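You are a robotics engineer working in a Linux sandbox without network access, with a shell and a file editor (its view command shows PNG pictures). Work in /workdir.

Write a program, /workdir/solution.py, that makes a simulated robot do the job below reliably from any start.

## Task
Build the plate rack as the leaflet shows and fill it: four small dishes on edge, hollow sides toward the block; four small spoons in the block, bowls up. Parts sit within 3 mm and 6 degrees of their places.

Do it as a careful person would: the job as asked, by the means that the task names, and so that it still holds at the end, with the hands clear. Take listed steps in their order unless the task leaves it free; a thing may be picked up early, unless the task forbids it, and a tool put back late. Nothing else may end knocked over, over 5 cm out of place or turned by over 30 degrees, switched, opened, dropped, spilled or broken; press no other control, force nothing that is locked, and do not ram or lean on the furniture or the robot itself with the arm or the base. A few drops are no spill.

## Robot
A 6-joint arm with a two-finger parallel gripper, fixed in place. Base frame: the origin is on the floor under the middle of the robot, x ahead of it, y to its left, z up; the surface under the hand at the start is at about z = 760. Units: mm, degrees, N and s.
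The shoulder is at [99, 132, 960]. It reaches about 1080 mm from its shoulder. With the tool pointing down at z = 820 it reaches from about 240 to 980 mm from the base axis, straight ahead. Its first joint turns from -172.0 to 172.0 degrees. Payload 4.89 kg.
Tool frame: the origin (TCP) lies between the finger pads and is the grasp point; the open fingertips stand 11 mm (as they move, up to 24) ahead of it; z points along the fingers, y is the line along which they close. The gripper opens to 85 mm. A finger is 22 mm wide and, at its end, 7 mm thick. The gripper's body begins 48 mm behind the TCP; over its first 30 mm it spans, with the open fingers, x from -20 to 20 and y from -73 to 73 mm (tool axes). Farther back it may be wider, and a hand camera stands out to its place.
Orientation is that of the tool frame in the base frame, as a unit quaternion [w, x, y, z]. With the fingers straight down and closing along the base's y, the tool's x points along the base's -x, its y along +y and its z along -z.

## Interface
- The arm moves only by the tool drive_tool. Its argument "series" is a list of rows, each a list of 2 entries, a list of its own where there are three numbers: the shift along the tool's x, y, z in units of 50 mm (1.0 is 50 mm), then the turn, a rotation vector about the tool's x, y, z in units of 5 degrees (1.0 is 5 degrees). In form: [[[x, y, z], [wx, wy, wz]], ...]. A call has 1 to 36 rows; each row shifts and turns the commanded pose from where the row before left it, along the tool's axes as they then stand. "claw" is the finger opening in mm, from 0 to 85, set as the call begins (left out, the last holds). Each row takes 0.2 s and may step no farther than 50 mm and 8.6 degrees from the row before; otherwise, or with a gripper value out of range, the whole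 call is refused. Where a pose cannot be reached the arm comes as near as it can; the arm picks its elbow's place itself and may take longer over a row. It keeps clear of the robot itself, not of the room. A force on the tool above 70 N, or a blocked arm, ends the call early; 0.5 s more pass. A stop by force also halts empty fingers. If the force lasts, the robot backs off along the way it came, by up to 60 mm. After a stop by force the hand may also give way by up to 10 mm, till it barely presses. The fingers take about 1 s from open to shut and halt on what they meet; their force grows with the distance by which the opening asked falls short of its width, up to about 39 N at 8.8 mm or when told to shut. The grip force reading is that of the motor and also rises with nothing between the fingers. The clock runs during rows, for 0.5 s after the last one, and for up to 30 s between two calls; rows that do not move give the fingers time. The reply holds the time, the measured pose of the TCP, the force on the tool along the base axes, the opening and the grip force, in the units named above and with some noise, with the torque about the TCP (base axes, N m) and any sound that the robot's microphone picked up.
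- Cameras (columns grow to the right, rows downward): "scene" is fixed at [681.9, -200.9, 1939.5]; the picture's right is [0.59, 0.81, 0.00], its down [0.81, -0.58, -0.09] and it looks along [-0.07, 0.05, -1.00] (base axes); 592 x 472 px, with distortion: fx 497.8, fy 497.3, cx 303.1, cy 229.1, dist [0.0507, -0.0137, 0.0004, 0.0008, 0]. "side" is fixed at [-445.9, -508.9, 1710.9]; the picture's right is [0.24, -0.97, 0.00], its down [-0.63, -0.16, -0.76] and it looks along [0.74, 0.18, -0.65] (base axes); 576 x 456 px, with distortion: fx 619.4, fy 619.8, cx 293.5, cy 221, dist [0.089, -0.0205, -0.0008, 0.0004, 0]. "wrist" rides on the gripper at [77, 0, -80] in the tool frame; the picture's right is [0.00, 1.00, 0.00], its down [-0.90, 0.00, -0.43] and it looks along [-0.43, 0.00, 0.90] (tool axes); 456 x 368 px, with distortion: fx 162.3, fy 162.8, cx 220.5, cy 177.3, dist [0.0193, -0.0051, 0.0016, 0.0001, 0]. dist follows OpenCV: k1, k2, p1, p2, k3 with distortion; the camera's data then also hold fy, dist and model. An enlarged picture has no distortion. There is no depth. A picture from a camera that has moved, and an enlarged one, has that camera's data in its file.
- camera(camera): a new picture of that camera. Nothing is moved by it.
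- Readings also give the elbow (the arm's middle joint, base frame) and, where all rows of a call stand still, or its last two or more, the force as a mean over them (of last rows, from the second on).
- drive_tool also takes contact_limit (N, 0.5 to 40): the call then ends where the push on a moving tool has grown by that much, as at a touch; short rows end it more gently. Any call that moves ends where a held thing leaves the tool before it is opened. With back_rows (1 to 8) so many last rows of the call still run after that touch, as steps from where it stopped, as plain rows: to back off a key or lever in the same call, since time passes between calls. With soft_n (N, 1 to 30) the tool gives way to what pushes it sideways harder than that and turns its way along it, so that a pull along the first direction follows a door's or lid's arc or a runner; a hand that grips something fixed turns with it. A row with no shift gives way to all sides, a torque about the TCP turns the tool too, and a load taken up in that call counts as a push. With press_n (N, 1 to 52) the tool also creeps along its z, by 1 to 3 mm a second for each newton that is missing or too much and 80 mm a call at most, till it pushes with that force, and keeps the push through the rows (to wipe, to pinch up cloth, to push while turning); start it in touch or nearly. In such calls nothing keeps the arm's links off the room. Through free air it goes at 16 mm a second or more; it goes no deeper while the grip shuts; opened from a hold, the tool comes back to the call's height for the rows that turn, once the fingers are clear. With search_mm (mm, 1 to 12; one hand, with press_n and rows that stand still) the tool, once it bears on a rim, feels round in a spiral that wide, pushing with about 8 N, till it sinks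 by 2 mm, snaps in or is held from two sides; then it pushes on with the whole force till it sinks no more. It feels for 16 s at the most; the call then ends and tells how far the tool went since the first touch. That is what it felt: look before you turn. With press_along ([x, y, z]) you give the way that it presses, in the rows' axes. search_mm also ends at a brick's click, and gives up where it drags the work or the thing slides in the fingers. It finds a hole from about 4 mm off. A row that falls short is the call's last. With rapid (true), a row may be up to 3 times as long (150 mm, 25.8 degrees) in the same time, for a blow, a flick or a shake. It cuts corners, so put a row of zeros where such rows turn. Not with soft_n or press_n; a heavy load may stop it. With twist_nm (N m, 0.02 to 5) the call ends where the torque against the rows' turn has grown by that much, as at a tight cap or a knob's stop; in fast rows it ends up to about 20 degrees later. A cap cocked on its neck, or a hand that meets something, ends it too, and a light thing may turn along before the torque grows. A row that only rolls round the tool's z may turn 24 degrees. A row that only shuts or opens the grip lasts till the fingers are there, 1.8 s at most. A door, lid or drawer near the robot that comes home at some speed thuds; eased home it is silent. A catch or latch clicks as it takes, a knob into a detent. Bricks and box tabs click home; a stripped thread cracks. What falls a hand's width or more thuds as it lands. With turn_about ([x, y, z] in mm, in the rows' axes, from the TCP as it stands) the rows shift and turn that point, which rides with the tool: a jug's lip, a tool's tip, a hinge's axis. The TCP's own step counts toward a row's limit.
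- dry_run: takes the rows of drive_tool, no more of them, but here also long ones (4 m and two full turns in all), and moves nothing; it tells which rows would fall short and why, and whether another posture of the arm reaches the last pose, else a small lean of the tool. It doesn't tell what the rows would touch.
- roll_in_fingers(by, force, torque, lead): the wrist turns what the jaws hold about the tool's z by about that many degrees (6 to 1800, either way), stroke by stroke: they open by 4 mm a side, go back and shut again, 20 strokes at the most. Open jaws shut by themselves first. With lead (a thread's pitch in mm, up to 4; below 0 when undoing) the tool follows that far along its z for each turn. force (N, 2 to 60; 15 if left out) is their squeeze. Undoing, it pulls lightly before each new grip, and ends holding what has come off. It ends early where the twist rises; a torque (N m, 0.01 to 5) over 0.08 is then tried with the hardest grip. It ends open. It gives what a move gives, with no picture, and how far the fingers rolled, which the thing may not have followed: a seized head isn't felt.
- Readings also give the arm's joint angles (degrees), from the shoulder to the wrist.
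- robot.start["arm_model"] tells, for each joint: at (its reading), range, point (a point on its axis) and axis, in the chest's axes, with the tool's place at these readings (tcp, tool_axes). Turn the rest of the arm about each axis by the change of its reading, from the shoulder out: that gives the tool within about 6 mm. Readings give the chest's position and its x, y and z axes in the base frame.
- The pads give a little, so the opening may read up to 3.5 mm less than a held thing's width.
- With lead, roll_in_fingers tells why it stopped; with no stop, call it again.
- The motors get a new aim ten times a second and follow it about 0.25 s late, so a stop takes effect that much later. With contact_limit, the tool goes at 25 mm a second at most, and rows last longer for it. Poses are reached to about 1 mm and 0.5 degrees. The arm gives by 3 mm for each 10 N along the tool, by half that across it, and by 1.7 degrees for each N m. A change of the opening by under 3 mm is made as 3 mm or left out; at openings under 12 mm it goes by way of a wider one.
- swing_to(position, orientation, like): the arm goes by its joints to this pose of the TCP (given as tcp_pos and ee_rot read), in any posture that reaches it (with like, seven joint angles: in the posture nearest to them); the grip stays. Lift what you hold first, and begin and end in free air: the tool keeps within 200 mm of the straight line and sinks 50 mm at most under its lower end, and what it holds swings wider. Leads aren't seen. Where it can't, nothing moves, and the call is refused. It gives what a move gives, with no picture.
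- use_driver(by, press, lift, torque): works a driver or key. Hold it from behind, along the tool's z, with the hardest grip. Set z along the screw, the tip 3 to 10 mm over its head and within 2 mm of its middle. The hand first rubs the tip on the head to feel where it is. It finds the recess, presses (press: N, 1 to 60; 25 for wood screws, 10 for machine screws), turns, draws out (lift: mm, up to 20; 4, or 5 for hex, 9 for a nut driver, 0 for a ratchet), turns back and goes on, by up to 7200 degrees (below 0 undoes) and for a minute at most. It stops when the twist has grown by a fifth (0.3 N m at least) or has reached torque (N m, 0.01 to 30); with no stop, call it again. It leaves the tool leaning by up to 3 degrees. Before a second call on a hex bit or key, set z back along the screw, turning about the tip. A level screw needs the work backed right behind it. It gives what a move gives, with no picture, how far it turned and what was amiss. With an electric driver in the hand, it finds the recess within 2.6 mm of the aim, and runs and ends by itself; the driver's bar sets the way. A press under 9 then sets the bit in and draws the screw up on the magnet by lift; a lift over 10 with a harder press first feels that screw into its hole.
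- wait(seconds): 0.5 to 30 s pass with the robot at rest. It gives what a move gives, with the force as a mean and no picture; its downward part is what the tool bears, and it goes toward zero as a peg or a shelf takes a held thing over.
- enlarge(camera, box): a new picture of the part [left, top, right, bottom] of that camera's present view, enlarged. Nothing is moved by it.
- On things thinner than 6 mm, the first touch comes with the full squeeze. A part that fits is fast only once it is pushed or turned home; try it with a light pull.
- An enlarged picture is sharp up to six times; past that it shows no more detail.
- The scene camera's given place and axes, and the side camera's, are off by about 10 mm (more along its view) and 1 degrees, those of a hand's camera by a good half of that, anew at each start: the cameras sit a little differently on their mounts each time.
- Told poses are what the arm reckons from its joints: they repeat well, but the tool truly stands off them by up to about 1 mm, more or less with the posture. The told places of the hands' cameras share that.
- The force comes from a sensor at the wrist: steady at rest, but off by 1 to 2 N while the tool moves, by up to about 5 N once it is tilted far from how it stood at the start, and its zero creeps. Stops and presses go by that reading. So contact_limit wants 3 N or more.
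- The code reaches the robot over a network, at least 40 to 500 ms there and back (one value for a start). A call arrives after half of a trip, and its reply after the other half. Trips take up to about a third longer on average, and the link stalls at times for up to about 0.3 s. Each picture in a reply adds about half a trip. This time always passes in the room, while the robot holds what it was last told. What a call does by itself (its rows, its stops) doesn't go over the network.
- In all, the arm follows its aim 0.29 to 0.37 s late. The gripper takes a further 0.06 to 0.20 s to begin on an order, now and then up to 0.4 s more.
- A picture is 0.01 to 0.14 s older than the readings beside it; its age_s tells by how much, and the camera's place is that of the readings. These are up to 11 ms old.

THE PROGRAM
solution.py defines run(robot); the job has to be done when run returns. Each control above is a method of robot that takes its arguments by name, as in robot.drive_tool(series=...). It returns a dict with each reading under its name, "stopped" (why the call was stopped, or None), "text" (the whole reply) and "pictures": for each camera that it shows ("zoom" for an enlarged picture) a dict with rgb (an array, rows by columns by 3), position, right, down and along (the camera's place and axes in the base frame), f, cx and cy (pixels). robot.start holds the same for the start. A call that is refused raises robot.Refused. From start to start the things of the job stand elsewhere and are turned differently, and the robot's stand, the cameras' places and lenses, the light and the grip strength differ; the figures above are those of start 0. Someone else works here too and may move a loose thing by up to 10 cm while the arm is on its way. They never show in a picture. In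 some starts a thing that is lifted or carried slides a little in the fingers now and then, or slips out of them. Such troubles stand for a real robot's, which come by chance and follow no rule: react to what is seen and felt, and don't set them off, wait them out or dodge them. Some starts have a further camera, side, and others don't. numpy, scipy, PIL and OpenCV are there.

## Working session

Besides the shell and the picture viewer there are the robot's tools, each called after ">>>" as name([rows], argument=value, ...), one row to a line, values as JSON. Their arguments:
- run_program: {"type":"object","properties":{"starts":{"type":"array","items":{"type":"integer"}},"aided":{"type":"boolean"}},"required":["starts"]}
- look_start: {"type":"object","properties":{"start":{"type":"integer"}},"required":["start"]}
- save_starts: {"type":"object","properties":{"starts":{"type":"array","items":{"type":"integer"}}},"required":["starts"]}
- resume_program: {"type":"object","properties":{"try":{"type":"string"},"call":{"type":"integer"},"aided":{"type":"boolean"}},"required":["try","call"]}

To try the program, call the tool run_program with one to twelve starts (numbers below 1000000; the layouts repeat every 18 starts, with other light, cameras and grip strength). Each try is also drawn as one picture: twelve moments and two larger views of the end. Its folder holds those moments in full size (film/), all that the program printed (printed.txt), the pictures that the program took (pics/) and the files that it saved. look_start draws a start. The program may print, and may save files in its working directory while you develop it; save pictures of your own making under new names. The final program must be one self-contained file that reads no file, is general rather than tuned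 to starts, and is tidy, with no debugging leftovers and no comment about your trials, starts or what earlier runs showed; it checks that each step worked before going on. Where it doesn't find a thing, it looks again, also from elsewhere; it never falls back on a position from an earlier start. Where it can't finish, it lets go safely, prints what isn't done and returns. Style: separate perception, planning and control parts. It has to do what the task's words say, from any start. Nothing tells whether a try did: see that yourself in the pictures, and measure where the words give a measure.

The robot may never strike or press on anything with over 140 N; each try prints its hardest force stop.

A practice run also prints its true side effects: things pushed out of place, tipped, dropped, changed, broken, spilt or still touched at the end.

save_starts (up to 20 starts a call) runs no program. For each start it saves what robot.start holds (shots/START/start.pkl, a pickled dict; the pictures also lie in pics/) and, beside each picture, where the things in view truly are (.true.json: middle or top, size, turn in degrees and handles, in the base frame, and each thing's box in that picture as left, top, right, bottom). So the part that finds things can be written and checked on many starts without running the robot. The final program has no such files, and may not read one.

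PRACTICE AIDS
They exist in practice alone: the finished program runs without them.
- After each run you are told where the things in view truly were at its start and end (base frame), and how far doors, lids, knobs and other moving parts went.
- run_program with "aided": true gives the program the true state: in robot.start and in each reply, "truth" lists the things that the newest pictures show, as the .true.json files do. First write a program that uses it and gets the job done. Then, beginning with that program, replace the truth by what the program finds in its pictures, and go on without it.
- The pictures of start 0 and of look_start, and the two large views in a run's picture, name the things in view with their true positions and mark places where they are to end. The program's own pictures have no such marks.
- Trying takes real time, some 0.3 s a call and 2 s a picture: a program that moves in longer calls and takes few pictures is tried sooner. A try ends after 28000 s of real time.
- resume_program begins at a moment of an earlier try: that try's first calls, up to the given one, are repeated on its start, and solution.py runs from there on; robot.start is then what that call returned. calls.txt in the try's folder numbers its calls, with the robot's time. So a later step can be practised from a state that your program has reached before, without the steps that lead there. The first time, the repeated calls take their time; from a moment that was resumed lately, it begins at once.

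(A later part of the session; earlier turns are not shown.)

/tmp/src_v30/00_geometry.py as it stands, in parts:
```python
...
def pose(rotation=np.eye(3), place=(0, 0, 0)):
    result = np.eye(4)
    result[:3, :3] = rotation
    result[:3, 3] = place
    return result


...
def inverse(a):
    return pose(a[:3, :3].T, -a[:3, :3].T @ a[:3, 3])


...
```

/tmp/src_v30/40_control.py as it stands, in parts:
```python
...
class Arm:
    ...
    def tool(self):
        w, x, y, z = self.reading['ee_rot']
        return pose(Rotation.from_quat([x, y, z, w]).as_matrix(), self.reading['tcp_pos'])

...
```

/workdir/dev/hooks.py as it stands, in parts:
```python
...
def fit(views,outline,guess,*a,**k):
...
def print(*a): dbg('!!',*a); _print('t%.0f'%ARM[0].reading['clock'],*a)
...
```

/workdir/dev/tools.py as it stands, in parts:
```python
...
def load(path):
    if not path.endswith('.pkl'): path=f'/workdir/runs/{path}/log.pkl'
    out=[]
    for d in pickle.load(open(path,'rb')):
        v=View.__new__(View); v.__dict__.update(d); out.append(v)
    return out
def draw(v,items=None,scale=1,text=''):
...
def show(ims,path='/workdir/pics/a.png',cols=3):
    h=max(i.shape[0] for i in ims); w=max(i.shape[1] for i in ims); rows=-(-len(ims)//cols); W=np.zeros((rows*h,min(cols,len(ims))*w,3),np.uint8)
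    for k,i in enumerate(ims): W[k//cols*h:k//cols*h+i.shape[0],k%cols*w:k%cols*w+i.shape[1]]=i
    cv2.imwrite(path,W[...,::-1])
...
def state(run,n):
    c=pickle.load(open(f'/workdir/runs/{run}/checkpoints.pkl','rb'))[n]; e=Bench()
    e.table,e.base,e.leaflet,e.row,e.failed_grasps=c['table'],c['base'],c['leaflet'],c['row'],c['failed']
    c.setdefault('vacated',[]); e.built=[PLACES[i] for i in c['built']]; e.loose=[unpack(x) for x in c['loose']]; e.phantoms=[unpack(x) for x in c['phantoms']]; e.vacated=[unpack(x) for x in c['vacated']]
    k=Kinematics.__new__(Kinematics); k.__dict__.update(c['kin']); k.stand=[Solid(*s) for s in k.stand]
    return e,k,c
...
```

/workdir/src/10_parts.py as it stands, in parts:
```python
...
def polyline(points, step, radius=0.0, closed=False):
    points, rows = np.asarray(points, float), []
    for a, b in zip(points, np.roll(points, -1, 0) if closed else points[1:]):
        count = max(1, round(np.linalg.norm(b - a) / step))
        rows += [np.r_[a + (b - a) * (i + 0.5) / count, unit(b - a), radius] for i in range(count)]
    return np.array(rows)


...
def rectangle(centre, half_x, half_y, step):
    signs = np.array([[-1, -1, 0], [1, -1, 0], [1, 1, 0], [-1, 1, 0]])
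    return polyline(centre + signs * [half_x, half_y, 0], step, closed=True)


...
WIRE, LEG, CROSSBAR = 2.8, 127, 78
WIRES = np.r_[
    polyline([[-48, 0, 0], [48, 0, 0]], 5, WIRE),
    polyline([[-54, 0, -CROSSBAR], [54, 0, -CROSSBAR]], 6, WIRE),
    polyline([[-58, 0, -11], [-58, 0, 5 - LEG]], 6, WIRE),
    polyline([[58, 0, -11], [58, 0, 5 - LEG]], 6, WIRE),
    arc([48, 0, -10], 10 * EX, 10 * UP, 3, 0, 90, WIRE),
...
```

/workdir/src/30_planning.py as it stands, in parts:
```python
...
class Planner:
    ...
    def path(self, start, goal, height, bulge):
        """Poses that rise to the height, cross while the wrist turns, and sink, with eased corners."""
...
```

```bash
cd /workdir; cat dev/t40.py; cat > dev/t42.py <<'E'
import sys; sys.path.insert(0,'dev')
from tools import *
L=load('032_start35')
for idx in ([60,61,62,63],[68,69,70,71],[81,82,83,84],[108,109,110,111]):
    vs=[L[i] for i in idx]; T=vs[0].fits[0][1]
    cross=np.abs(WIRES[:,2]+CROSSBAR)<0.01; cross&=np.abs(WIRES[:,3])>0.9
    r=fit(vs,WIRES[~cross],T,(3,3,3,2,2,2)); 
    r2=fit(vs,WIRES[cross],r.pose,(0,4,4,0,0,0),(6,3,1.5))
    print(idx,'%.2f'%r.quality,(inverse(T)@r.pose)[:3,3],'cross',(inverse(r.pose)@r2.pose)[:3,3],'%.2f'%r2.quality, r.pose[2,1])
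# ribs
cal=[v for v in L if v.caller=='calibrate'][5:10]
e,k,c=state('032_start35',0); B=e.base
for v in cal: v.eye=v.tool@c['mount']
for s in (1,-1):
    rect=rectangle((-65,36*s,8),75,4,4)
    long=rect[np.abs(rect[:,3])>0.9]
    for name,rows,sp in (('in',polyline([[-130,32*s,8],[0,32*s,8]],4),(0,3,4,0,0,0)),('out',polyline([[-130,40*s,8],[0,40*s,8]],4),(0,3,4,0,0,0))):
        r=fit(cal,rows,B,sp,(5,3,1.5)); print(s,name,(inverse(B)@r.pose)[:3,3],'%.2f'%r.quality)
show([draw(v,[(np.r_[rectangle((-65,36,8),75,4,4),rectangle((-65,-36,8),75,4,4)],B)],1.5) for v in cal[:4]],cols=2)
E
python3 dev/t42.py
```

```text
exec(open('dev/t29.py').read().split("if __name__=='__main__':\n  print")[0])
def best(K,b,t,place):
    t0=time.time(); P=GraspPlanner(K,b,t).plans(place,False)
    return '%s %.0fs'%('%.0f%s/%d'%(P[0].merit,'' if P[0].direct else 'R',len(P)) if P else 'NONE',time.time()-t0)
for s in range(int(sys.argv[1]),18,4):
    K,b,o=bench_of(s); out=[]
    for p,t in zip(STEPS[0],sorted([t for t in b.loose if t.kind is DIVIDER],key=lambda t:t.pose[:3,3]@U)):
        out.append(best(K,b,t,p).split()[0]); b.built.append(p); b.loose.remove(t); b.vacated.append(t)
    t=[t for t in b.loose if t.kind is BLOCK][0]; b.loose.remove(t); b.built.append(STEPS[1][0])
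    D=sorted([t for t in b.loose if t.kind is DISH],key=lambda t:-t.pose[:3,3]@U); t=D[0]; out.append('| dish '+best(K,b,t,STEPS[2][0]))
    p0=t.pose
    for name,w in (('tilt30',shift(0,0,15)@p0@turn(V,30)),('tilt65',shift(0,0,40)@p0@turn(V,-65)),('in rack',b.base@STEPS[2][0].pose@turn_at([-RIM,0,0],EY,4))):
        t.pose=w; out.append(name+' '+best(K,b,t,STEPS[2][0]))
    for t,p in zip(D,STEPS[2]): b.loose.remove(t); b.built.append(p)
    S=sorted([t for t in b.loose if t.kind is SPOON],key=lambda t:t.pose[:3,3]@U); t=S[0]; b.vacated.append(Thing(SPOON,t.pose)); out.append('| spoon '+best(K,b,t,b.next_place())); p0=t.pose
    for name,w in (('rolled',shift(-30*U)@p0@turn(EX,60)),('table',shift(o+180*U-130*V+2*UP)@turn(UP,40*s)),('on base',b.base@shift(135,0,2)@turn(UP,90)),('in slot',b.base@b.next_place().pose)):
        t.pose=w; out.append(name+' '+best(K,b,t,b.next_place()))
    print(s,*out,flush=True)
[60, 61, 62, 63] 0.75 [ 0.01  0.5  -0.25] cross [ 0.    0.32 -1.6 ] 0.92 0.9999708146546873
[68, 69, 70, 71] 0.72 [ 0.01  0.07 -0.04] cross [-0.   -0.2  -2.53] 0.90 0.9763027421064893
[81, 82, 83, 84] 0.72 [ 0.12 -2.99  2.2 ] cross [ 0.    0.13 -2.28] 0.91 0.9778068292077681
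[108, 109, 110, 111] 0.70 [ 0.01 -3.08  2.16] cross [ 0.    0.33 -2.26] 0.90 0.9779822567904687
1 in [-0.    0.23 -1.49] 0.85
1 out [-0.   -0.11 -1.34] 0.81
-1 in [-0.   -0.16 -1.29] 0.90
-1 out [-0.    0.13 -1.64] 0.85
```

View /workdir/pics/a.png

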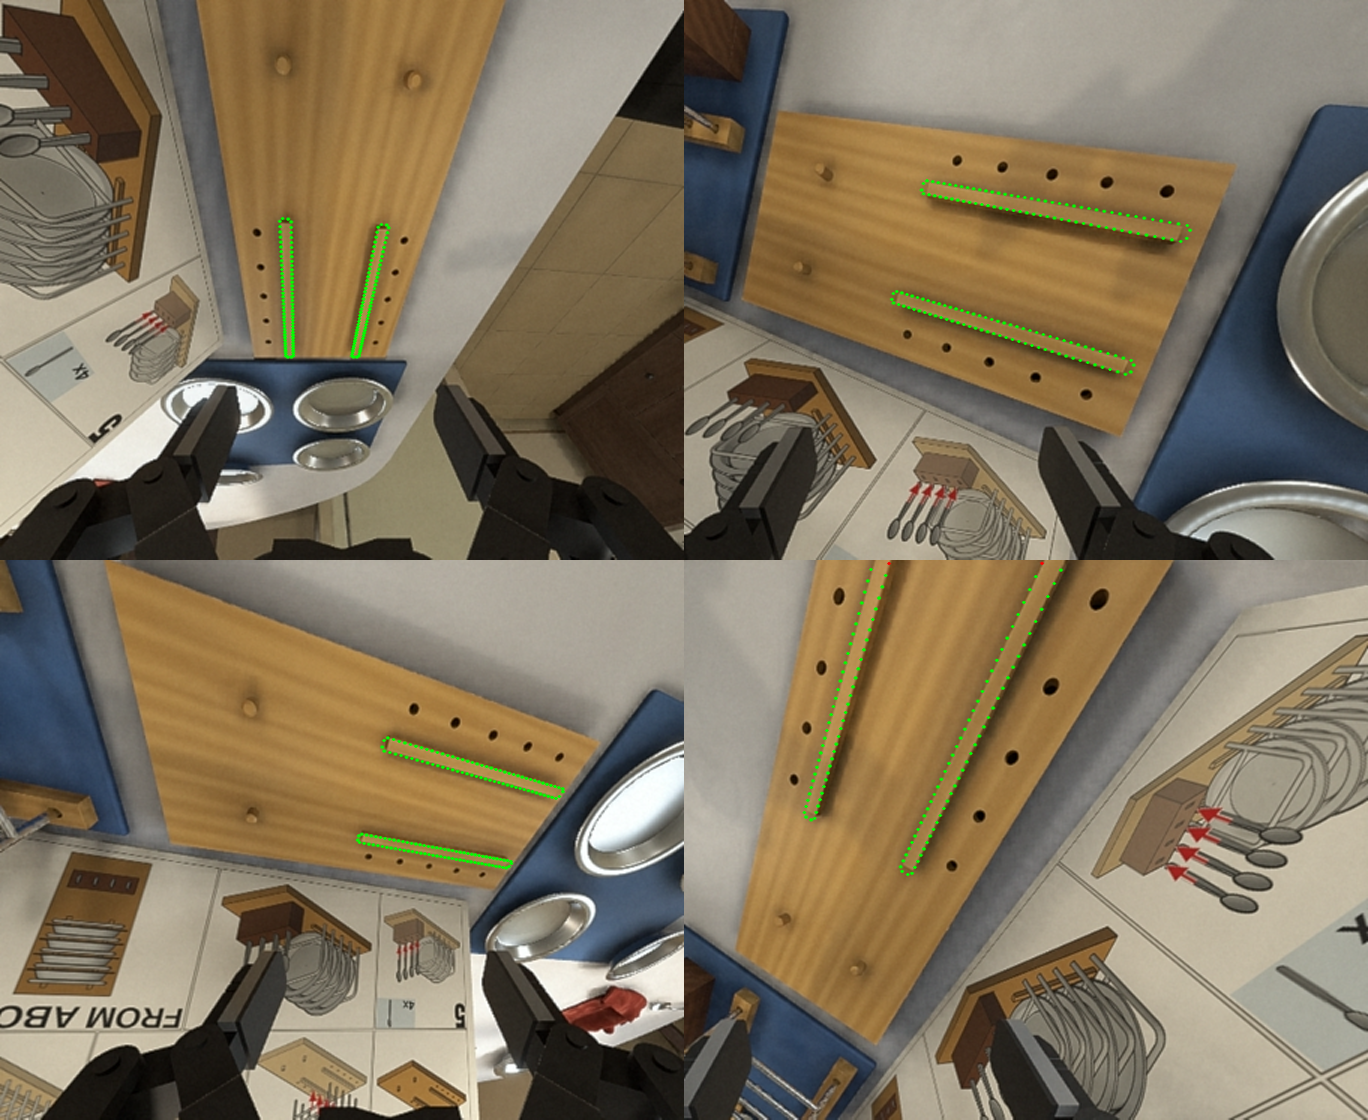

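```bash
cd /workdir; for s in 30 32; do echo == $s; grep -A200 -m1 "DROP" runs/032_start$s/debug.txt | grep -v fit_rack | sed -E 's/(dis|spo|blo) [0-9.]+\([-0-9,]*\) ?//g' | cut -c1-230; done
```

```text
== 30
t247 !! DROP made at [ 325. -453.  938.]
t247 !! Divider: the arm was stopped: the held thing left the tool (made).
t247 == recover divider w 0.0 #1
t250 grip 10 [ 354.  -414.9  952.6] F [-0.4, 0.17, -0.64] w 9.9  
t294   review divider [46, 47] ----- 0.05 0.04 0.07 0.02 0.04
t351   stock 64s div 0.57(277,-504,888) div 0.57(231,-549,890) div 0.53(255,-526,886) div 0.51(295,-485,887) blo* 0.74(218,-384,824) dis* 0.71(650,-75,786) dis* 0.58(191,-319,824) spo* 0.71(133,-582,775) spo* 0.69(111,-605,776) sp
t399 dry run refused [  76.34 -400.02 1193.83]
t399 dry run refused [  76.34 -400.02 1193.83]
t399 dry run refused [  76.34 -400.02 1193.83]
t399 dry run refused [  76.34 -400.02 1193.83]
t399 no route overlook [  76.34 -400.02 1193.83] 86 85
t399 dry run refused [  61.18 -316.25 1209.99]
t399 dry run refused [  61.18 -316.25 1209.99]
t399 dry run refused [  61.18 -316.25 1209.99]
t399 dry run refused [  61.18 -316.25 1209.99]
t399 no route overlook [  61.18 -316.25 1209.99] 86 91
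t399 dry run refused [ -95.86 -395.8  1193.83]
t399 dry run refused [ -95.86 -395.8  1193.83]
t399 dry run refused [ -95.86 -395.8  1193.83]
t399 dry run refused [ -95.86 -395.8  1193.83]
t399 no route overlook [ -95.86 -395.8  1193.83] 86 85
t399 dry run refused [ -75.03 -313.26 1209.99]
t399 dry run refused [ -75.03 -313.26 1209.99]
t399 dry run refused [ -75.03 -313.26 1209.99]
t399 dry run refused [ -75.03 -313.26 1209.99]
t399 no route overlook [ -75.03 -313.26 1209.99] 86 90
t399   stock 23s blo* 0.75(218,-384,824) div 0.59(277,-504,887) div 0.57(231,-550,889) dis* 0.70(178,-314,811) div 0.57(254,-527,888) dis* 0.68(650,-75,785) div 0.54(295,-486,887) spo* 0.71(133,-582,776) spo* 0.67(179,-537,776) sp
t399   truth (311,-463,841) tilt 19 (299,-479,833) tilt 6 (278,-500,833) tilt 3 (255,-523,833) tilt 3 (232,-546,833) tilt 3
t399 == pick divider w 84.8 #2
t436   fit inspect divider [67, 68] q0.52 n157 [-3. 10. -1.] [-6.  0. -1.] [ 301. -473.  893.] tilt 15
t440 == take divider w 16.0  merit 6 direct z [ 0.    0.82 -0.57] at [ 0. -7.  5.]
t440   fit confirm divider [69] q0.43 n67 [0.45 0.68 1.48] [-0.35  0.14  0.2 ]
t452   creep False [ 5.99  6.51 12.48] F [0.5, 0.3, 6.0]
t452 !! Divider: the fingers met something beside it.
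t452 == recover divider w 16.8 #3
t456 grip 26.8 [ 310.7 -461.9  912.7] F [-0.03, 1.48, -0.67] w 26.9  
t502   review divider [75, 76] ----- 0.07 0.02 0.09 0.02 0.05
t558   stock 8s div 0.61(297,-475,892) dis* 0.72(650,-75,786) div 0.58(231,-549,889) div 0.57(254,-527,890) div 0.56(277,-504,888) blo* 0.71(218,-384,824) spo* 0.69(133,-582,775) div 0.51(294,-485,887) spo* 0.66(156,-559,775) spo*
t558   truth (311,-463,841) tilt 19 (299,-479,833) tilt 6 (277,-500,833) tilt 3 (255,-523,833) tilt 3 (232,-546,833) tilt 3
t558 == pick divider w 85.1 #4
t576   fit inspect divider [91, 92] q0.31 n137 [ 0.  2. -0.] [ 1. -0.  4.] [ 412. -189.  893.] tilt 3
t584 == take divider w 19.5  merit 25 direct z [ 0.    0.41 -0.91] at [ 0. -3.  6.]
t584   fit confirm divider [93] q0.04 n66 [-0.01 -0.1  -0.01] [-0.04  0.    0.03]
t584 !! Divider: it is no longer where it was seen.
t584 == recover divider w 19.5 #5
t588 grip 29.5 [ 424.4 -200.4  936.8] F [0.55, 1.82, -0.4] w 29.6  
t636   review divider [99, 100] ----- 0.06 0.04 0.08 0.02 0.02
t692   stock 10s div 0.62(297,-474,892) div 0.58(254,-528,889) dis* 0.71(650,-75,785) blo* 0.72(218,-384,824) div 0.57(277,-505,888) div 0.57(231,-550,890) spo* 0.71(133,-582,775) spo* 0.70(156,-559,775) spo* 0.70(111,-605,775) di
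t692   truth (311,-463,841) tilt 19 (299,-479,833) tilt 6 (277,-500,833) tilt 3 (255,-523,833) tilt 3 (232,-546,833) tilt 3
t692 == pick divider w 84.8 #6
t713   fit inspect divider [115, 116] q0.53 n156 [ 1.  1. -2.] [ 2. -1. -0.] [ 297. -474.  891.] tilt 17
t717 == take divider w 19.5  merit 4 direct z [ 0.    0.41 -0.91] at [ 0. -3.  6.]
t717   fit confirm divider [117] q0.61 n64 [-0.77 -0.95 -0.  ] [-0.38  0.55  0.12]
t724   creep True [ 0.46  0.15 -0.05] F [-0.2, 1.8, 0.6]
t726 grip 0 [ 297.9 -473.6  897.3] F [0.01, 1.25, 1.33] w 5.6  
t730   load [118] q0.57 [-1.61 -0.82 -1.06] [-1.66 -0.46 -0.02]
t730 == deliver divider w 5.6 
t742   load [120] q0.54 [-0.18 -0.    0.2 ] [-0.52 -0.2   0.06]
t745   creep True [ 0.04  0.23 -1.28] F [-0.5, 1.4, -1.6]
t756   creep True [0.64 0.53 6.72] F [0.0, 1.1, -0.8]
t756   fit load_stays 77 [121] q0.65 n43 [-0.36  0.08  0.07] [ 0.43 -0.34  0.23]
t756 == release divider w 5.6 
t759 grip 14 [ 534.3 -172.5  902.7] F [-0.05, 2.01, -0.27] w 14.1  
t761 !! Divider: the base has moved.
t766 !! Not done, since a divider could not be set in. Not on the rack: 4 x divider, 1 x block, 4 x dish, 4 x spoon.
== 32
t241 !! DROP made at [ 489. -360.  955.]
t241 !! Divider: the arm was stopped: the held thing left the tool (made).
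t241 == recover divider w 0.0 #1
t244 grip 10 [ 538.  -310.1  954.6] F [0.14, -2.76, -0.6] w 9.9  
t295   review divider [48, 49] ----- 0.10 0.07 0.10 0.04 0.08
t350   stock 51s div 0.46(336,-512,892) div 0.45(359,-487,893) div 0.45(394,-438,892) div 0.45(379,-463,891) blo* 0.54(332,-321,827) spo* 0.60(237,-542,778) spo* 0.59(214,-565,777) spo* 0.58(283,-497,778) spo* 0.58(260,-520,778) d
t350   truth (491,-406,784) tilt 88 (405,-444,833) tilt 6 (383,-465,833) tilt 3 (361,-488,833) tilt 3 (338,-510,833) tilt 3
t350 == pick divider w 84.8 #2
t395   fit inspect divider* [64, 65, 66, 67] q0.62 n316 [-1. -4.  3.] [ 2. -1. -0.] [ 448. -450.  785.] tilt 89
t404 == take divider w 15.6  merit 4 rest [  20. -108.] z [ 0. -1. -0.] at [  0.  16. -78.]
t404   fit confirm divider [68] q0.68 n64 [-0.04  0.2   0.7 ] [-0.05  0.18 -0.08]
t410   creep True [ 0.55 -0.69  4.24] F [-0.6, -0.5, 0.4]
t413 grip 0 [ 503.5 -394.1  804.8] F [-0.27, -0.52, 0.57] w 6.0  
t416   load [69] q0.74 [-0.23  0.06  0.49] [-1.43 -0.4  -0.03]
t416 == lay_down  w 6.0 
t423   load [70] q0.86 [ 0.1  -0.02  0.01] [-0.17 -0.32  0.05]
t426   load [71] q0.86 [ 0.03 -0.03 -0.01] [ 0.05 -0.04  0.05]
t431   creep False [-0.47  0.02  9.77] F [0.3, -0.2, -0.8]
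t434 grip 16 [ 534.5 -253.5  810.2] F [0.19, -0.47, -0.57] w 16.1  
t436 == pick divider w 16.1 #3
t453   fit inspect divider* [72, 73, 74, 75] q0.59 n316 [ 0. -6. -1.] [12.  0. -1.] [ 485. -195.  777.] tilt 102
t462 == take divider w 16.1  merit 9 rest [ -70. -108.] z [ 0.   -0.98  0.17] at [  0.  16. -81.]
t462   fit confirm divider [76] q0.64 n63 [-0.14  1.26  0.14] [-0.21  0.06  0.24]
t474   creep True [-0.26  0.05 -0.79] F [-0.4, -0.7, 0.0]
t476 grip 0 [ 534.4 -252.1  808.5] F [-0.54, -0.66, 0.07] w 5.7  
t480   load [77] q0.82 [ 0.2   0.01 -0.32] [-0.86 -0.57  0.06]
t480 !! Divider: no grasp takes it to its place.
t480 == recover divider w 5.7 #4
t493 !! DROP made at [ 506. -339. 1106.]
t493 !! Divider: the arm was stopped: the held thing left the tool (made).
t493 == recover divider w 0.0 #5
t541   review divider [83, 84] ----- 0.09 0.07 0.09 0.05 0.05
t596   stock 9s div 0.48(334,-511,893) spo* 0.62(237,-542,778) div 0.44(379,-464,892) spo* 0.61(283,-497,779) div 0.43(392,-440,892) spo* 0.59(214,-565,777) div 0.42(359,-487,894) blo* 0.56(332,-321,827) spo* 0.57(260,-520,779) di
t596   truth (470,-398,784) tilt 85 (405,-444,833) tilt 6 (383,-465,833) tilt 4 (361,-488,833) tilt 4 (338,-511,833) tilt 4
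t596 == pick divider w 84.8 #6
t621   fit inspect divider* [99, 100, 101, 102] q0.52 n316 [ 0.  2. -1.] [-3.  0. -2.] [ 479. -338.  790.] tilt 85
t626 == take divider w 16.1  merit -2 direct z [ 0.   -0.97 -0.26] at [-28.   8.   2.]
t626   fit confirm divider [103] q0.73 n74 [ 0.64  0.39 -0.23] [0.21 0.04 0.46]
t637   creep True [-0.03  0.88  5.38] F [-0.2, -0.7, 0.3]
t639 grip 0 [ 505.9 -340.4  807. ] F [-0.05, -0.67, -0.38] w 5.7  
t648   load [104] q0.66 [-0.13 -0.14 -0.13] [-4.11 -0.26 -0.04]
t648 == deliver divider w 5.7 
t656   load [106] q0.64 [-0.48 -0.12 -0.79] [-0.09 -0.7  -0.02]
t660   creep True [-0.66  0.89  0.9 ] F [0.0, -6.3, -2.3]
t670   creep False [-0.16  0.39 15.3 ] F [0.7, -6.6, -0.9]
t679   search [ -2.2  -1.2 -14. ]
t679   fit load_stays 75 [107] q0.65 n62 [ 1.3   0.12 -0.1 ] [ 1.77 -0.85  1.51]
t679 == release divider w 6.0 
t682 grip 14 [ 654.5 -152.3  897.2] F [0.0, -6.58, -1.8] w 14.0  
t684 !! Divider: the base has moved.
t690 !! Not done, since a divider could not be set in. Not on the rack: 4 x divider, 1 x block, 4 x dish, 4 x spoon.
```

```bash
cd /workdir; for s in 36; do echo == $s; grep -A200 -m1 "DROP" runs/032_start$s/debug.txt | grep -v fit_rack | sed -E 's/(dis|spo|blo) [0-9.]+\([-0-9,]*\) ?//g' | cut -c1-230; done
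```

```text
== 36
t302 !! DROP made at [ 454. -394.  971.]
t302 !! Divider: the arm was stopped: the held thing left the tool (made).
t302 == recover divider w 0.0 #2
t307 grip 10 [ 497.1 -344.3  980.2] F [0.22, -0.43, 0.43] w 10.0  
t363   review divider [44, 45] x---- 0.64 0.05 0.09 0.05 0.08
t432   stock 10s div 0.58(413,-435,890) div 0.55(370,-478,894) div 0.51(395,-454,892) div* 0.64(415,-434,877) div 0.46(503,-231,890)
t432   truth (441,-408,831) tilt 37 (417,-431,833) tilt 6 (396,-452,833) tilt 4 (373,-475,833) tilt 4
t432 == pick divider w 85.2 #3
t463   fit inspect divider* [60, 61, 62, 63] q0.57 n316 [-3. -1.  2.] [ 2. -1.  0.] [ 412. -433.  878.] tilt 40
t467 == take divider w 16.0  merit 6 direct z [ 0.   -0.57 -0.82] at [0. 5. 7.]
t467   fit confirm divider [64] q0.55 n65 [-0.39  0.07 -0.69] [-0.62  0.15 -0.21]
t474   creep True [-0.12 -0.08 -0.49] F [0.6, -0.3, -0.1]
t482 grip 0 [ 412.6 -432.4  886.5] F [3.06, 2.07, 0.88] w 6.8  
t487   load [65] q0.49 [ 1.24 -1.08  1.63] [-6.03 -0.08 -0.06]
t487 == deliver divider w 5.6 
t496 !! DROP made at [ 434. -412. 1033.]
t496 !! Divider: the arm was stopped: the held thing left the tool (made).
t496 == recover divider w 0.0 #4
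t551   review divider [71, 72] x---- 0.67 0.04 0.10 0.05 0.09
t620   stock 9s div 0.42(384,-457,896) div 0.40(364,-483,893) div* 0.55(425,-426,891) div 0.42(534,-196,889) div* 0.49(371,-459,788)
t620   truth (442,-407,837) tilt 24 (396,-450,844) tilt 18 (387,-461,833) tilt 6 (365,-484,833) tilt 6
t620 == pick divider w 85.2 #5
t649   fit inspect divider* [87, 88, 89, 90] q0.59 n316 [-2.  0. -0.] [-1. -0.  0.] [ 424. -425.  891.] tilt 25
t653 == take divider w 20.4  merit 17 direct z [ 0.   -0.41 -0.91] at [0. 3. 6.]
t653   fit confirm divider [91] q0.78 n62 [-0.33  0.29 -0.1 ] [-0.14  0.14 -0.11]
t667   creep True [ 0.34 -0.19  0.83] F [0.4, 0.0, -0.1]
t670 grip 0 [ 424.1 -425.2  898.7] F [0.23, 0.06, 0.04] w 5.6  
t674   load [92] q0.66 [-0.48  0.11 -0.54] [-0.03  0.34 -0.11]
t674 == deliver divider w 5.6 
t687   load [94] q0.68 [-0.02  0.11 -0.4 ] [-0.2   0.45 -0.11]
t692   creep True [-0.59  0.45 -0.07] F [0.4, -0.1, -0.3]
t705   creep False [-0.29  0.05 14.33] F [0.4, 0.4, 0.8]
t712   search [  0.2   1.2 -13.5]
t712   fit load_stays 75 [95] q0.71 n44 [-0.09 -0.3   0.16] [ 0.77 -0.01 -0.54]
t712 == release divider w 5.6 
t716 grip 14 [ 672.6 -143.5  898.2] F [0.26, 0.0, 0.99] w 14.0  
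t747   review divider [97, 98] xx--- 0.62 0.58 0.10 0.11 0.07
t747 == pick divider w 14.0 #6
t768   fit inspect divider* [99, 100, 101, 102] q0.31 n316 [-1. -3.  2.] [ 3. -0. -2.] [ 369. -460.  785.] tilt 88
t778   fit inspect divider [103, 104] q0.31 n140 [1. 1. 2.] [-0.  0.  0.] [ 534. -195.  891.] tilt 5
t786 == take divider w 20.0  merit 16 direct z [ 0.    0.41 -0.91] at [ 0. -3.  6.]
t786   fit confirm divider [105] q0.04 n62 [ 0.04 -0.21 -0.08] [-0.07 -0.01 -0.04]
t786 !! Divider: it is no longer where it was seen.
t786 == recover divider w 20.0 #7
t792 grip 30 [ 551.4 -210.1  931.5] F [1.36, 0.53, -0.73] w 30.0  
t853   review divider [111, 112] xx--- 0.63 0.59 0.11 0.10 0.07
t922   stock 9s div 0.57(381,-463,896) div 0.51(360,-488,895) div 0.44(510,-224,889) div* 0.44(340,-495,776)
t922   truth (396,-450,844) tilt 18 (387,-461,833) tilt 6 (365,-484,833) tilt 6
t922 == pick divider w 84.8 #8
t954   fit inspect divider* [127, 128, 129, 130] q0.23 n315 [-2. -3. -7.] [13.  2.  5.] [ 343. -490.  773.] tilt 93
t966   fit inspect divider [131, 132] q0.32 n137 [-2.  3.  1.] [-1.  0.  0.] [ 507. -224.  891.] tilt 4
t974 == take divider w 20.4  merit 16 direct z [ 0.    0.41 -0.91] at [ 0. -3.  6.]
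t974   fit confirm divider [133] q0.04 n62 [ 0.05 -0.05 -0.07] [ 0.04 -0.04 -0.01]
t974 !! Divider: it is no longer where it was seen.
t974 == recover divider w 20.4 #9
t980 grip 30.4 [ 523.6 -238.5  932.1] F [1.51, 0.8, -0.76] w 30.4  
t1041   review divider [139, 140] xx--- 0.64 0.57 0.09 0.10 0.06
t1110   stock 9s div 0.57(383,-462,901) div 0.55(360,-488,893) div 0.53(386,-463,892) div* 0.43(391,-474,790)
t1110   truth (396,-450,844) tilt 18 (387,-461,833) tilt 6 (365,-484,833) tilt 6
t1110 == pick divider w 85.2 #10
t1142   fit inspect divider* [155, 156, 157, 158] q0.40 n316 [-1. -9. -5.] [ 1. -0.  0.] [ 395. -470.  782.] tilt 90
t1153 == take divider w 15.6  merit -4 rest [  20. -108.] z [ 0.   -0.98  0.17] at [ 28.  16. -81.]
t1153   fit confirm divider [159] q0.02 n69 [0.39 0.25 0.1 ] [-0.08 -0.    0.05]
t1153 !! Divider: it is no longer where it was seen.
t1153 == recover divider w 15.6 #11
t1158 grip 25.6 [ 476.5 -427.   836.5] F [0.34, 0.38, 0.61] w 25.6  
t1217   review divider [165, 166] xx--- 0.62 0.58 0.09 0.11 0.08
t1286   stock 9s div 0.58(383,-461,901) div 0.53(387,-463,892) div 0.51(356,-484,894) div* 0.45(357,-473,812)
t1286   truth (396,-450,844) tilt 18 (387,-461,833) tilt 6 (365,-484,833) tilt 6
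t1286 == pick divider w 85.2 #12
t1317   fit inspect divider* [181, 182, 183, 184] q0.27 n316 [-0.  3.  1.] [-2.  1. -2.] [ 357. -473.  815.] tilt 67
t1331   fit inspect divider [185, 186] q0.56 n158 [1. 4. 1.] [-3.  1.  0.] [ 384. -466.  893.] tilt 6
t1335 == take divider w 20.8  merit 8 direct z [ 0.   -0.41 -0.91] at [0. 3. 6.]
t1335   fit confirm divider [187] q0.63 n62 [0.94 0.03 0.03] [ 0.23 -0.48 -0.03]
t1342   creep True [ 0.17 -0.39  0.23] F [0.8, -0.2, -1.1]
t1345 grip 0 [ 381.7 -468.3  898.9] F [0.92, -0.02, -1.3] w 5.6  
t1349   load [188] q0.72 [1.46 0.01 0.01] [ 0.27 -0.08 -0.07]
t1349 == deliver divider w 5.6 
t1349 no route deliver [ 649.46 -171.94  928.74] -12 18
t1349 !! Divider: no way was found to carry it.
t1357 no route give_back [ 381.7 -468.1  973.8] 42 -14
t1369   creep False [-0.03 -0.32 34.1 ] F [0.4, -0.3, -1.2]
t1372 grip 14 [ 424.5 -426.3  912.9] F [0.98, 0.0, -1.35] w 14.0  
t1378 !! Not done, since a divider could not be set in. Not on the rack: 3 x divider, 1 x block, 4 x dish, 4 x spoon.
```

```bash
cd /workdir; for s in 30 32; do head -22 runs/032_start$s/debug.txt | cut -c1-420; echo; done; grep -h -E "calibrated" runs/032_start*/debug.txt
```

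```text
t43 calibrated [10, 10, 10, 10, 10] [-5.51 -4.51 11.37] [-0.04  0.63  1.08] base [ 455.01 -271.1   778.39] -131.47 err 1.87
t95   stock 9s dis 0.57(770,41,781) dis 0.52(893,-91,777) dis 0.49(764,-194,781) dis 0.48(650,-72,781) div 0.45(319,-453,886) div 0.41(255,-520,889) div 0.41(228,-547,886) div 0.40(296,-477,884) div 0.39(275,-499,892) div 0.37(218,-443,890)
t128 dry run refused [  79.33 -398.98 1194.03]
t128 dry run refused [  79.33 -398.98 1194.03]
t128 dry run refused [  79.33 -398.98 1194.03]
t128 dry run refused [  79.33 -398.98 1194.03]
t128 no route overlook [  79.33 -398.98 1194.03] 85 85
t128 dry run refused [  63.82 -315.02 1209.92]
t128 dry run refused [  63.82 -315.02 1209.92]
t128 dry run refused [  63.82 -315.02 1209.92]
t128 dry run refused [  63.82 -315.02 1209.92]
t128 no route overlook [  63.82 -315.02 1209.92] 85 91
t128 dry run refused [ -92.38 -396.16 1194.03]
t128 dry run refused [ -92.38 -396.16 1194.03]
t128 dry run refused [ -92.38 -396.16 1194.03]
t128 dry run refused [ -92.38 -396.16 1194.03]
t128 no route overlook [ -92.38 -396.16 1194.03] 85 85
t128 dry run refused [ -71.87 -313.28 1209.92]
t128 dry run refused [ -71.87 -313.28 1209.92]
t128 dry run refused [ -71.87 -313.28 1209.92]
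t128 dry run refused [ -71.87 -313.28 1209.92]
t128 no route overlook [ -71.87 -313.28 1209.92] 85 90

t42 calibrated [10, 10, 10, 10, 10] [-7.74 -1.88 17.77] [-0.2  -0.45  0.73] base [ 570.69 -262.56  780.13] -139.17 err 0.37
t93   stock 8s dis 0.58(1016,21,776) dis 0.53(717,-36,781) dis 0.52(824,86,789) dis 0.50(843,-146,780) spo 0.56(237,-542,777) spo 0.56(283,-497,778) spo 0.56(261,-520,778) spo 0.55(214,-564,776) div 0.48(401,-439,891) div 0.44(335,-510,892) div 0.42(378,-461,891) div 0.41(359,-486,893) div 0.40(424,-417,893)
t131   stock 8s div 0.45(334,-511,888) dis 0.58(1017,21,776) div 0.43(358,-488,888) div 0.42(400,-440,892) div 0.41(377,-463,891) dis 0.52(824,86,790) dis 0.52(715,-37,782) dis 0.49(843,-146,779) div 0.35(423,-416,892)
t162   stock 8s div 0.45(334,-511,888) div 0.43(358,-488,888) div 0.43(400,-439,892) div 0.41(377,-463,891) dis 0.53(1016,22,776) dis 0.53(826,89,790) dis 0.52(715,-37,783) dis 0.51(842,-143,781) div 0.36(423,-416,892)
t204 calibrated [10, 9, 9, 9] [-7.56 -1.53 17.13] [-0.17 -0.49  0.66] base [ 570.94 -262.8   780.05] -139.06 err 0.40
t204 == pick divider w 85.3 #0
t217   fit inspect divider [39, 40] q0.43 n158 [-6.  1.  1.] [ 0.  0. -0.] [ 427. -422.  894.] tilt 3
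t222 == take divider w 20.3  merit 21 direct z [ 0.    0.41 -0.91] at [ 0. -3.  6.]
t222   fit confirm divider [41] q0.60 n67 [-0.02  0.54  0.44] [-0.06  0.06  0.2 ]
t228   creep True [-0.39 -0.1   0.32] F [0.2, -3.1, -0.9]
t230 grip 0 [ 428.4 -420.6  900.1] F [0.3, -2.73, -0.76] w 5.7  
t233   load [42] q0.64 [-0.27  0.23  0.35] [ 0.5  -0.14 -0.02]
t233 == deliver divider w 5.7 
t241 !! DROP made at [ 489. -360.  955.]
t241 !! Divider: the arm was stopped: the held thing left the tool (made).
t241 == recover divider w 0.0 #1
t244 grip 10 [ 538.  -310.1  954.6] F [0.14, -2.76, -0.6] w 9.9  
t268   fit fit_rack 208 [46] q0.61 n208 [-0.41 -0.11  0.  ] [ 0.    0.   -0.15]
t268   fit fit_rack 208 [47] q0.60 n208 [-0.24  0.12  0.  ] [ 0.    0.   -0.13]
t295   review divider [48, 49] ----- 0.10 0.07 0.10 0.04 0.08
t350   stock 51s div 0.46(336,-512,892) div 0.45(359,-487,893) div 0.45(394,-438,892) dis 0.58(1016,21,777) div 0.45(379,-463,891) dis 0.55(715,-37,783) dis 0.53(825,87,792) dis 0.51(843,-146,780) blo* 0.54(332,-321,827) spo* 0.60(237,-542,778) spo* 0.59(214,-565,777) spo* 0.58(283,-497,778) spo* 0.58(260,-520,778) div* 0.56(451,-448,789) div* 0.42(401,-430,839)
t350   truth (491,-406,784) tilt 88 (405,-444,833) tilt 6 (383,-465,833) tilt 3 (361,-488,833) tilt 3 (338,-510,833) tilt 3

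t36 calibrated [10, 10, 10, 10, 10] [ 2.76  5.21 -1.03] [ 0.54 -0.45  0.29] base [ 650.33 -338.74  780.29] -135.55 err 0.30
t122 calibrated [9, 10, 10, 9, 9] [ 2.66  5.97 -1.17] [ 0.64 -0.35  0.15] base [ 650.35 -339.41  780.16] -135.35 err 0.27
t39 calibrated [10, 10, 10, 10, 10] [-4.53 -2.38  1.98] [ 0.19  0.63 -0.09] base [ 612.75 -225.39  779.66] -135.90 err 0.19
t136 calibrated [10, 10, 10, 9, 9] [-4.11 -2.53  1.42] [0.15 0.4  0.35] base [ 612.68 -224.91  779.52] -136.40 err 0.20
t43 calibrated [10, 10, 10, 10, 10] [-5.51 -4.51 11.37] [-0.04  0.63  1.08] base [ 455.01 -271.1   778.39] -131.47 err 1.87
t211 calibrated [10, 10, 10, 10] [-3.87 -4.92  9.53] [-0.26  0.62  0.04] base [ 453.41 -271.91  779.63] -130.46 err 1.21
t42 calibrated [10, 10, 10, 10, 10] [-7.74 -1.88 17.77] [-0.2  -0.45  0.73] base [ 570.69 -262.56  780.13] -139.17 err 0.37
t204 calibrated [10, 9, 9, 9] [-7.56 -1.53 17.13] [-0.17 -0.49  0.66] base [ 570.94 -262.8   780.05] -139.06 err 0.40
t37 calibrated [10, 10, 10, 10, 10] [-10.48   2.61  11.75] [-0.06  0.88 -1.09] base [ 623.85 -333.03  780.24] -132.53 err 0.97
t38 calibrated [10, 10, 10, 10, 10] [-1.84 -0.45 -5.4 ] [-0.15  0.65 -0.38] base [ 537.77 -294.79  779.78] -132.64 err 0.22
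t122 calibrated [10, 10, 10, 9, 9] [-1.89 -0.12 -5.93] [-0.17  0.52 -0.08] base [ 537.93 -294.85  779.93] -132.99 err 0.28
t46 calibrated [10, 10, 10, 10, 10] [ 5.39 -6.19 -8.02] [-0.35 -0.32  0.48] base [ 606.04 -216.    780.25] -132.17 err 0.32
t161 calibrated [10, 10, 9, 9] [ 3.48 -4.72 -7.8 ] [-0.21  0.06 -0.05] base [ 605.95 -215.88  779.77] -131.52 err 0.26
t38 calibrated [10, 10, 10, 10, 10] [-6.02  4.81 11.26] [ 0.   -0.41 -0.1 ] base [ 533.48 -216.53  779.76] -137.96 err 0.46
t128 calibrated [9, 10, 10, 9, 9] [-3.42  4.22 10.38] [-0.11 -1.    0.5 ] base [ 533.48 -216.22  779.64] -138.73 err 0.36
```

```bash
cd /workdir; cat > dev/t43.py <<'E'
import sys; sys.path.insert(0,'dev')
from tools import *
ims=[]
for s in (30,32,34,35):
    L=load('032_start%d'%s); ims+=[draw(L[i],[],1.3,'%d/%d'%(s,i)) for i in (2,10)]
    if s!=34: ims.append(draw([v for v in L if v.caller=='views_of'][0],None,1.3))
    else: ims.append(draw(L[3],[],1.3))
show(ims,cols=3)
E
python3 dev/t43.py
```

```text
(no output)
```

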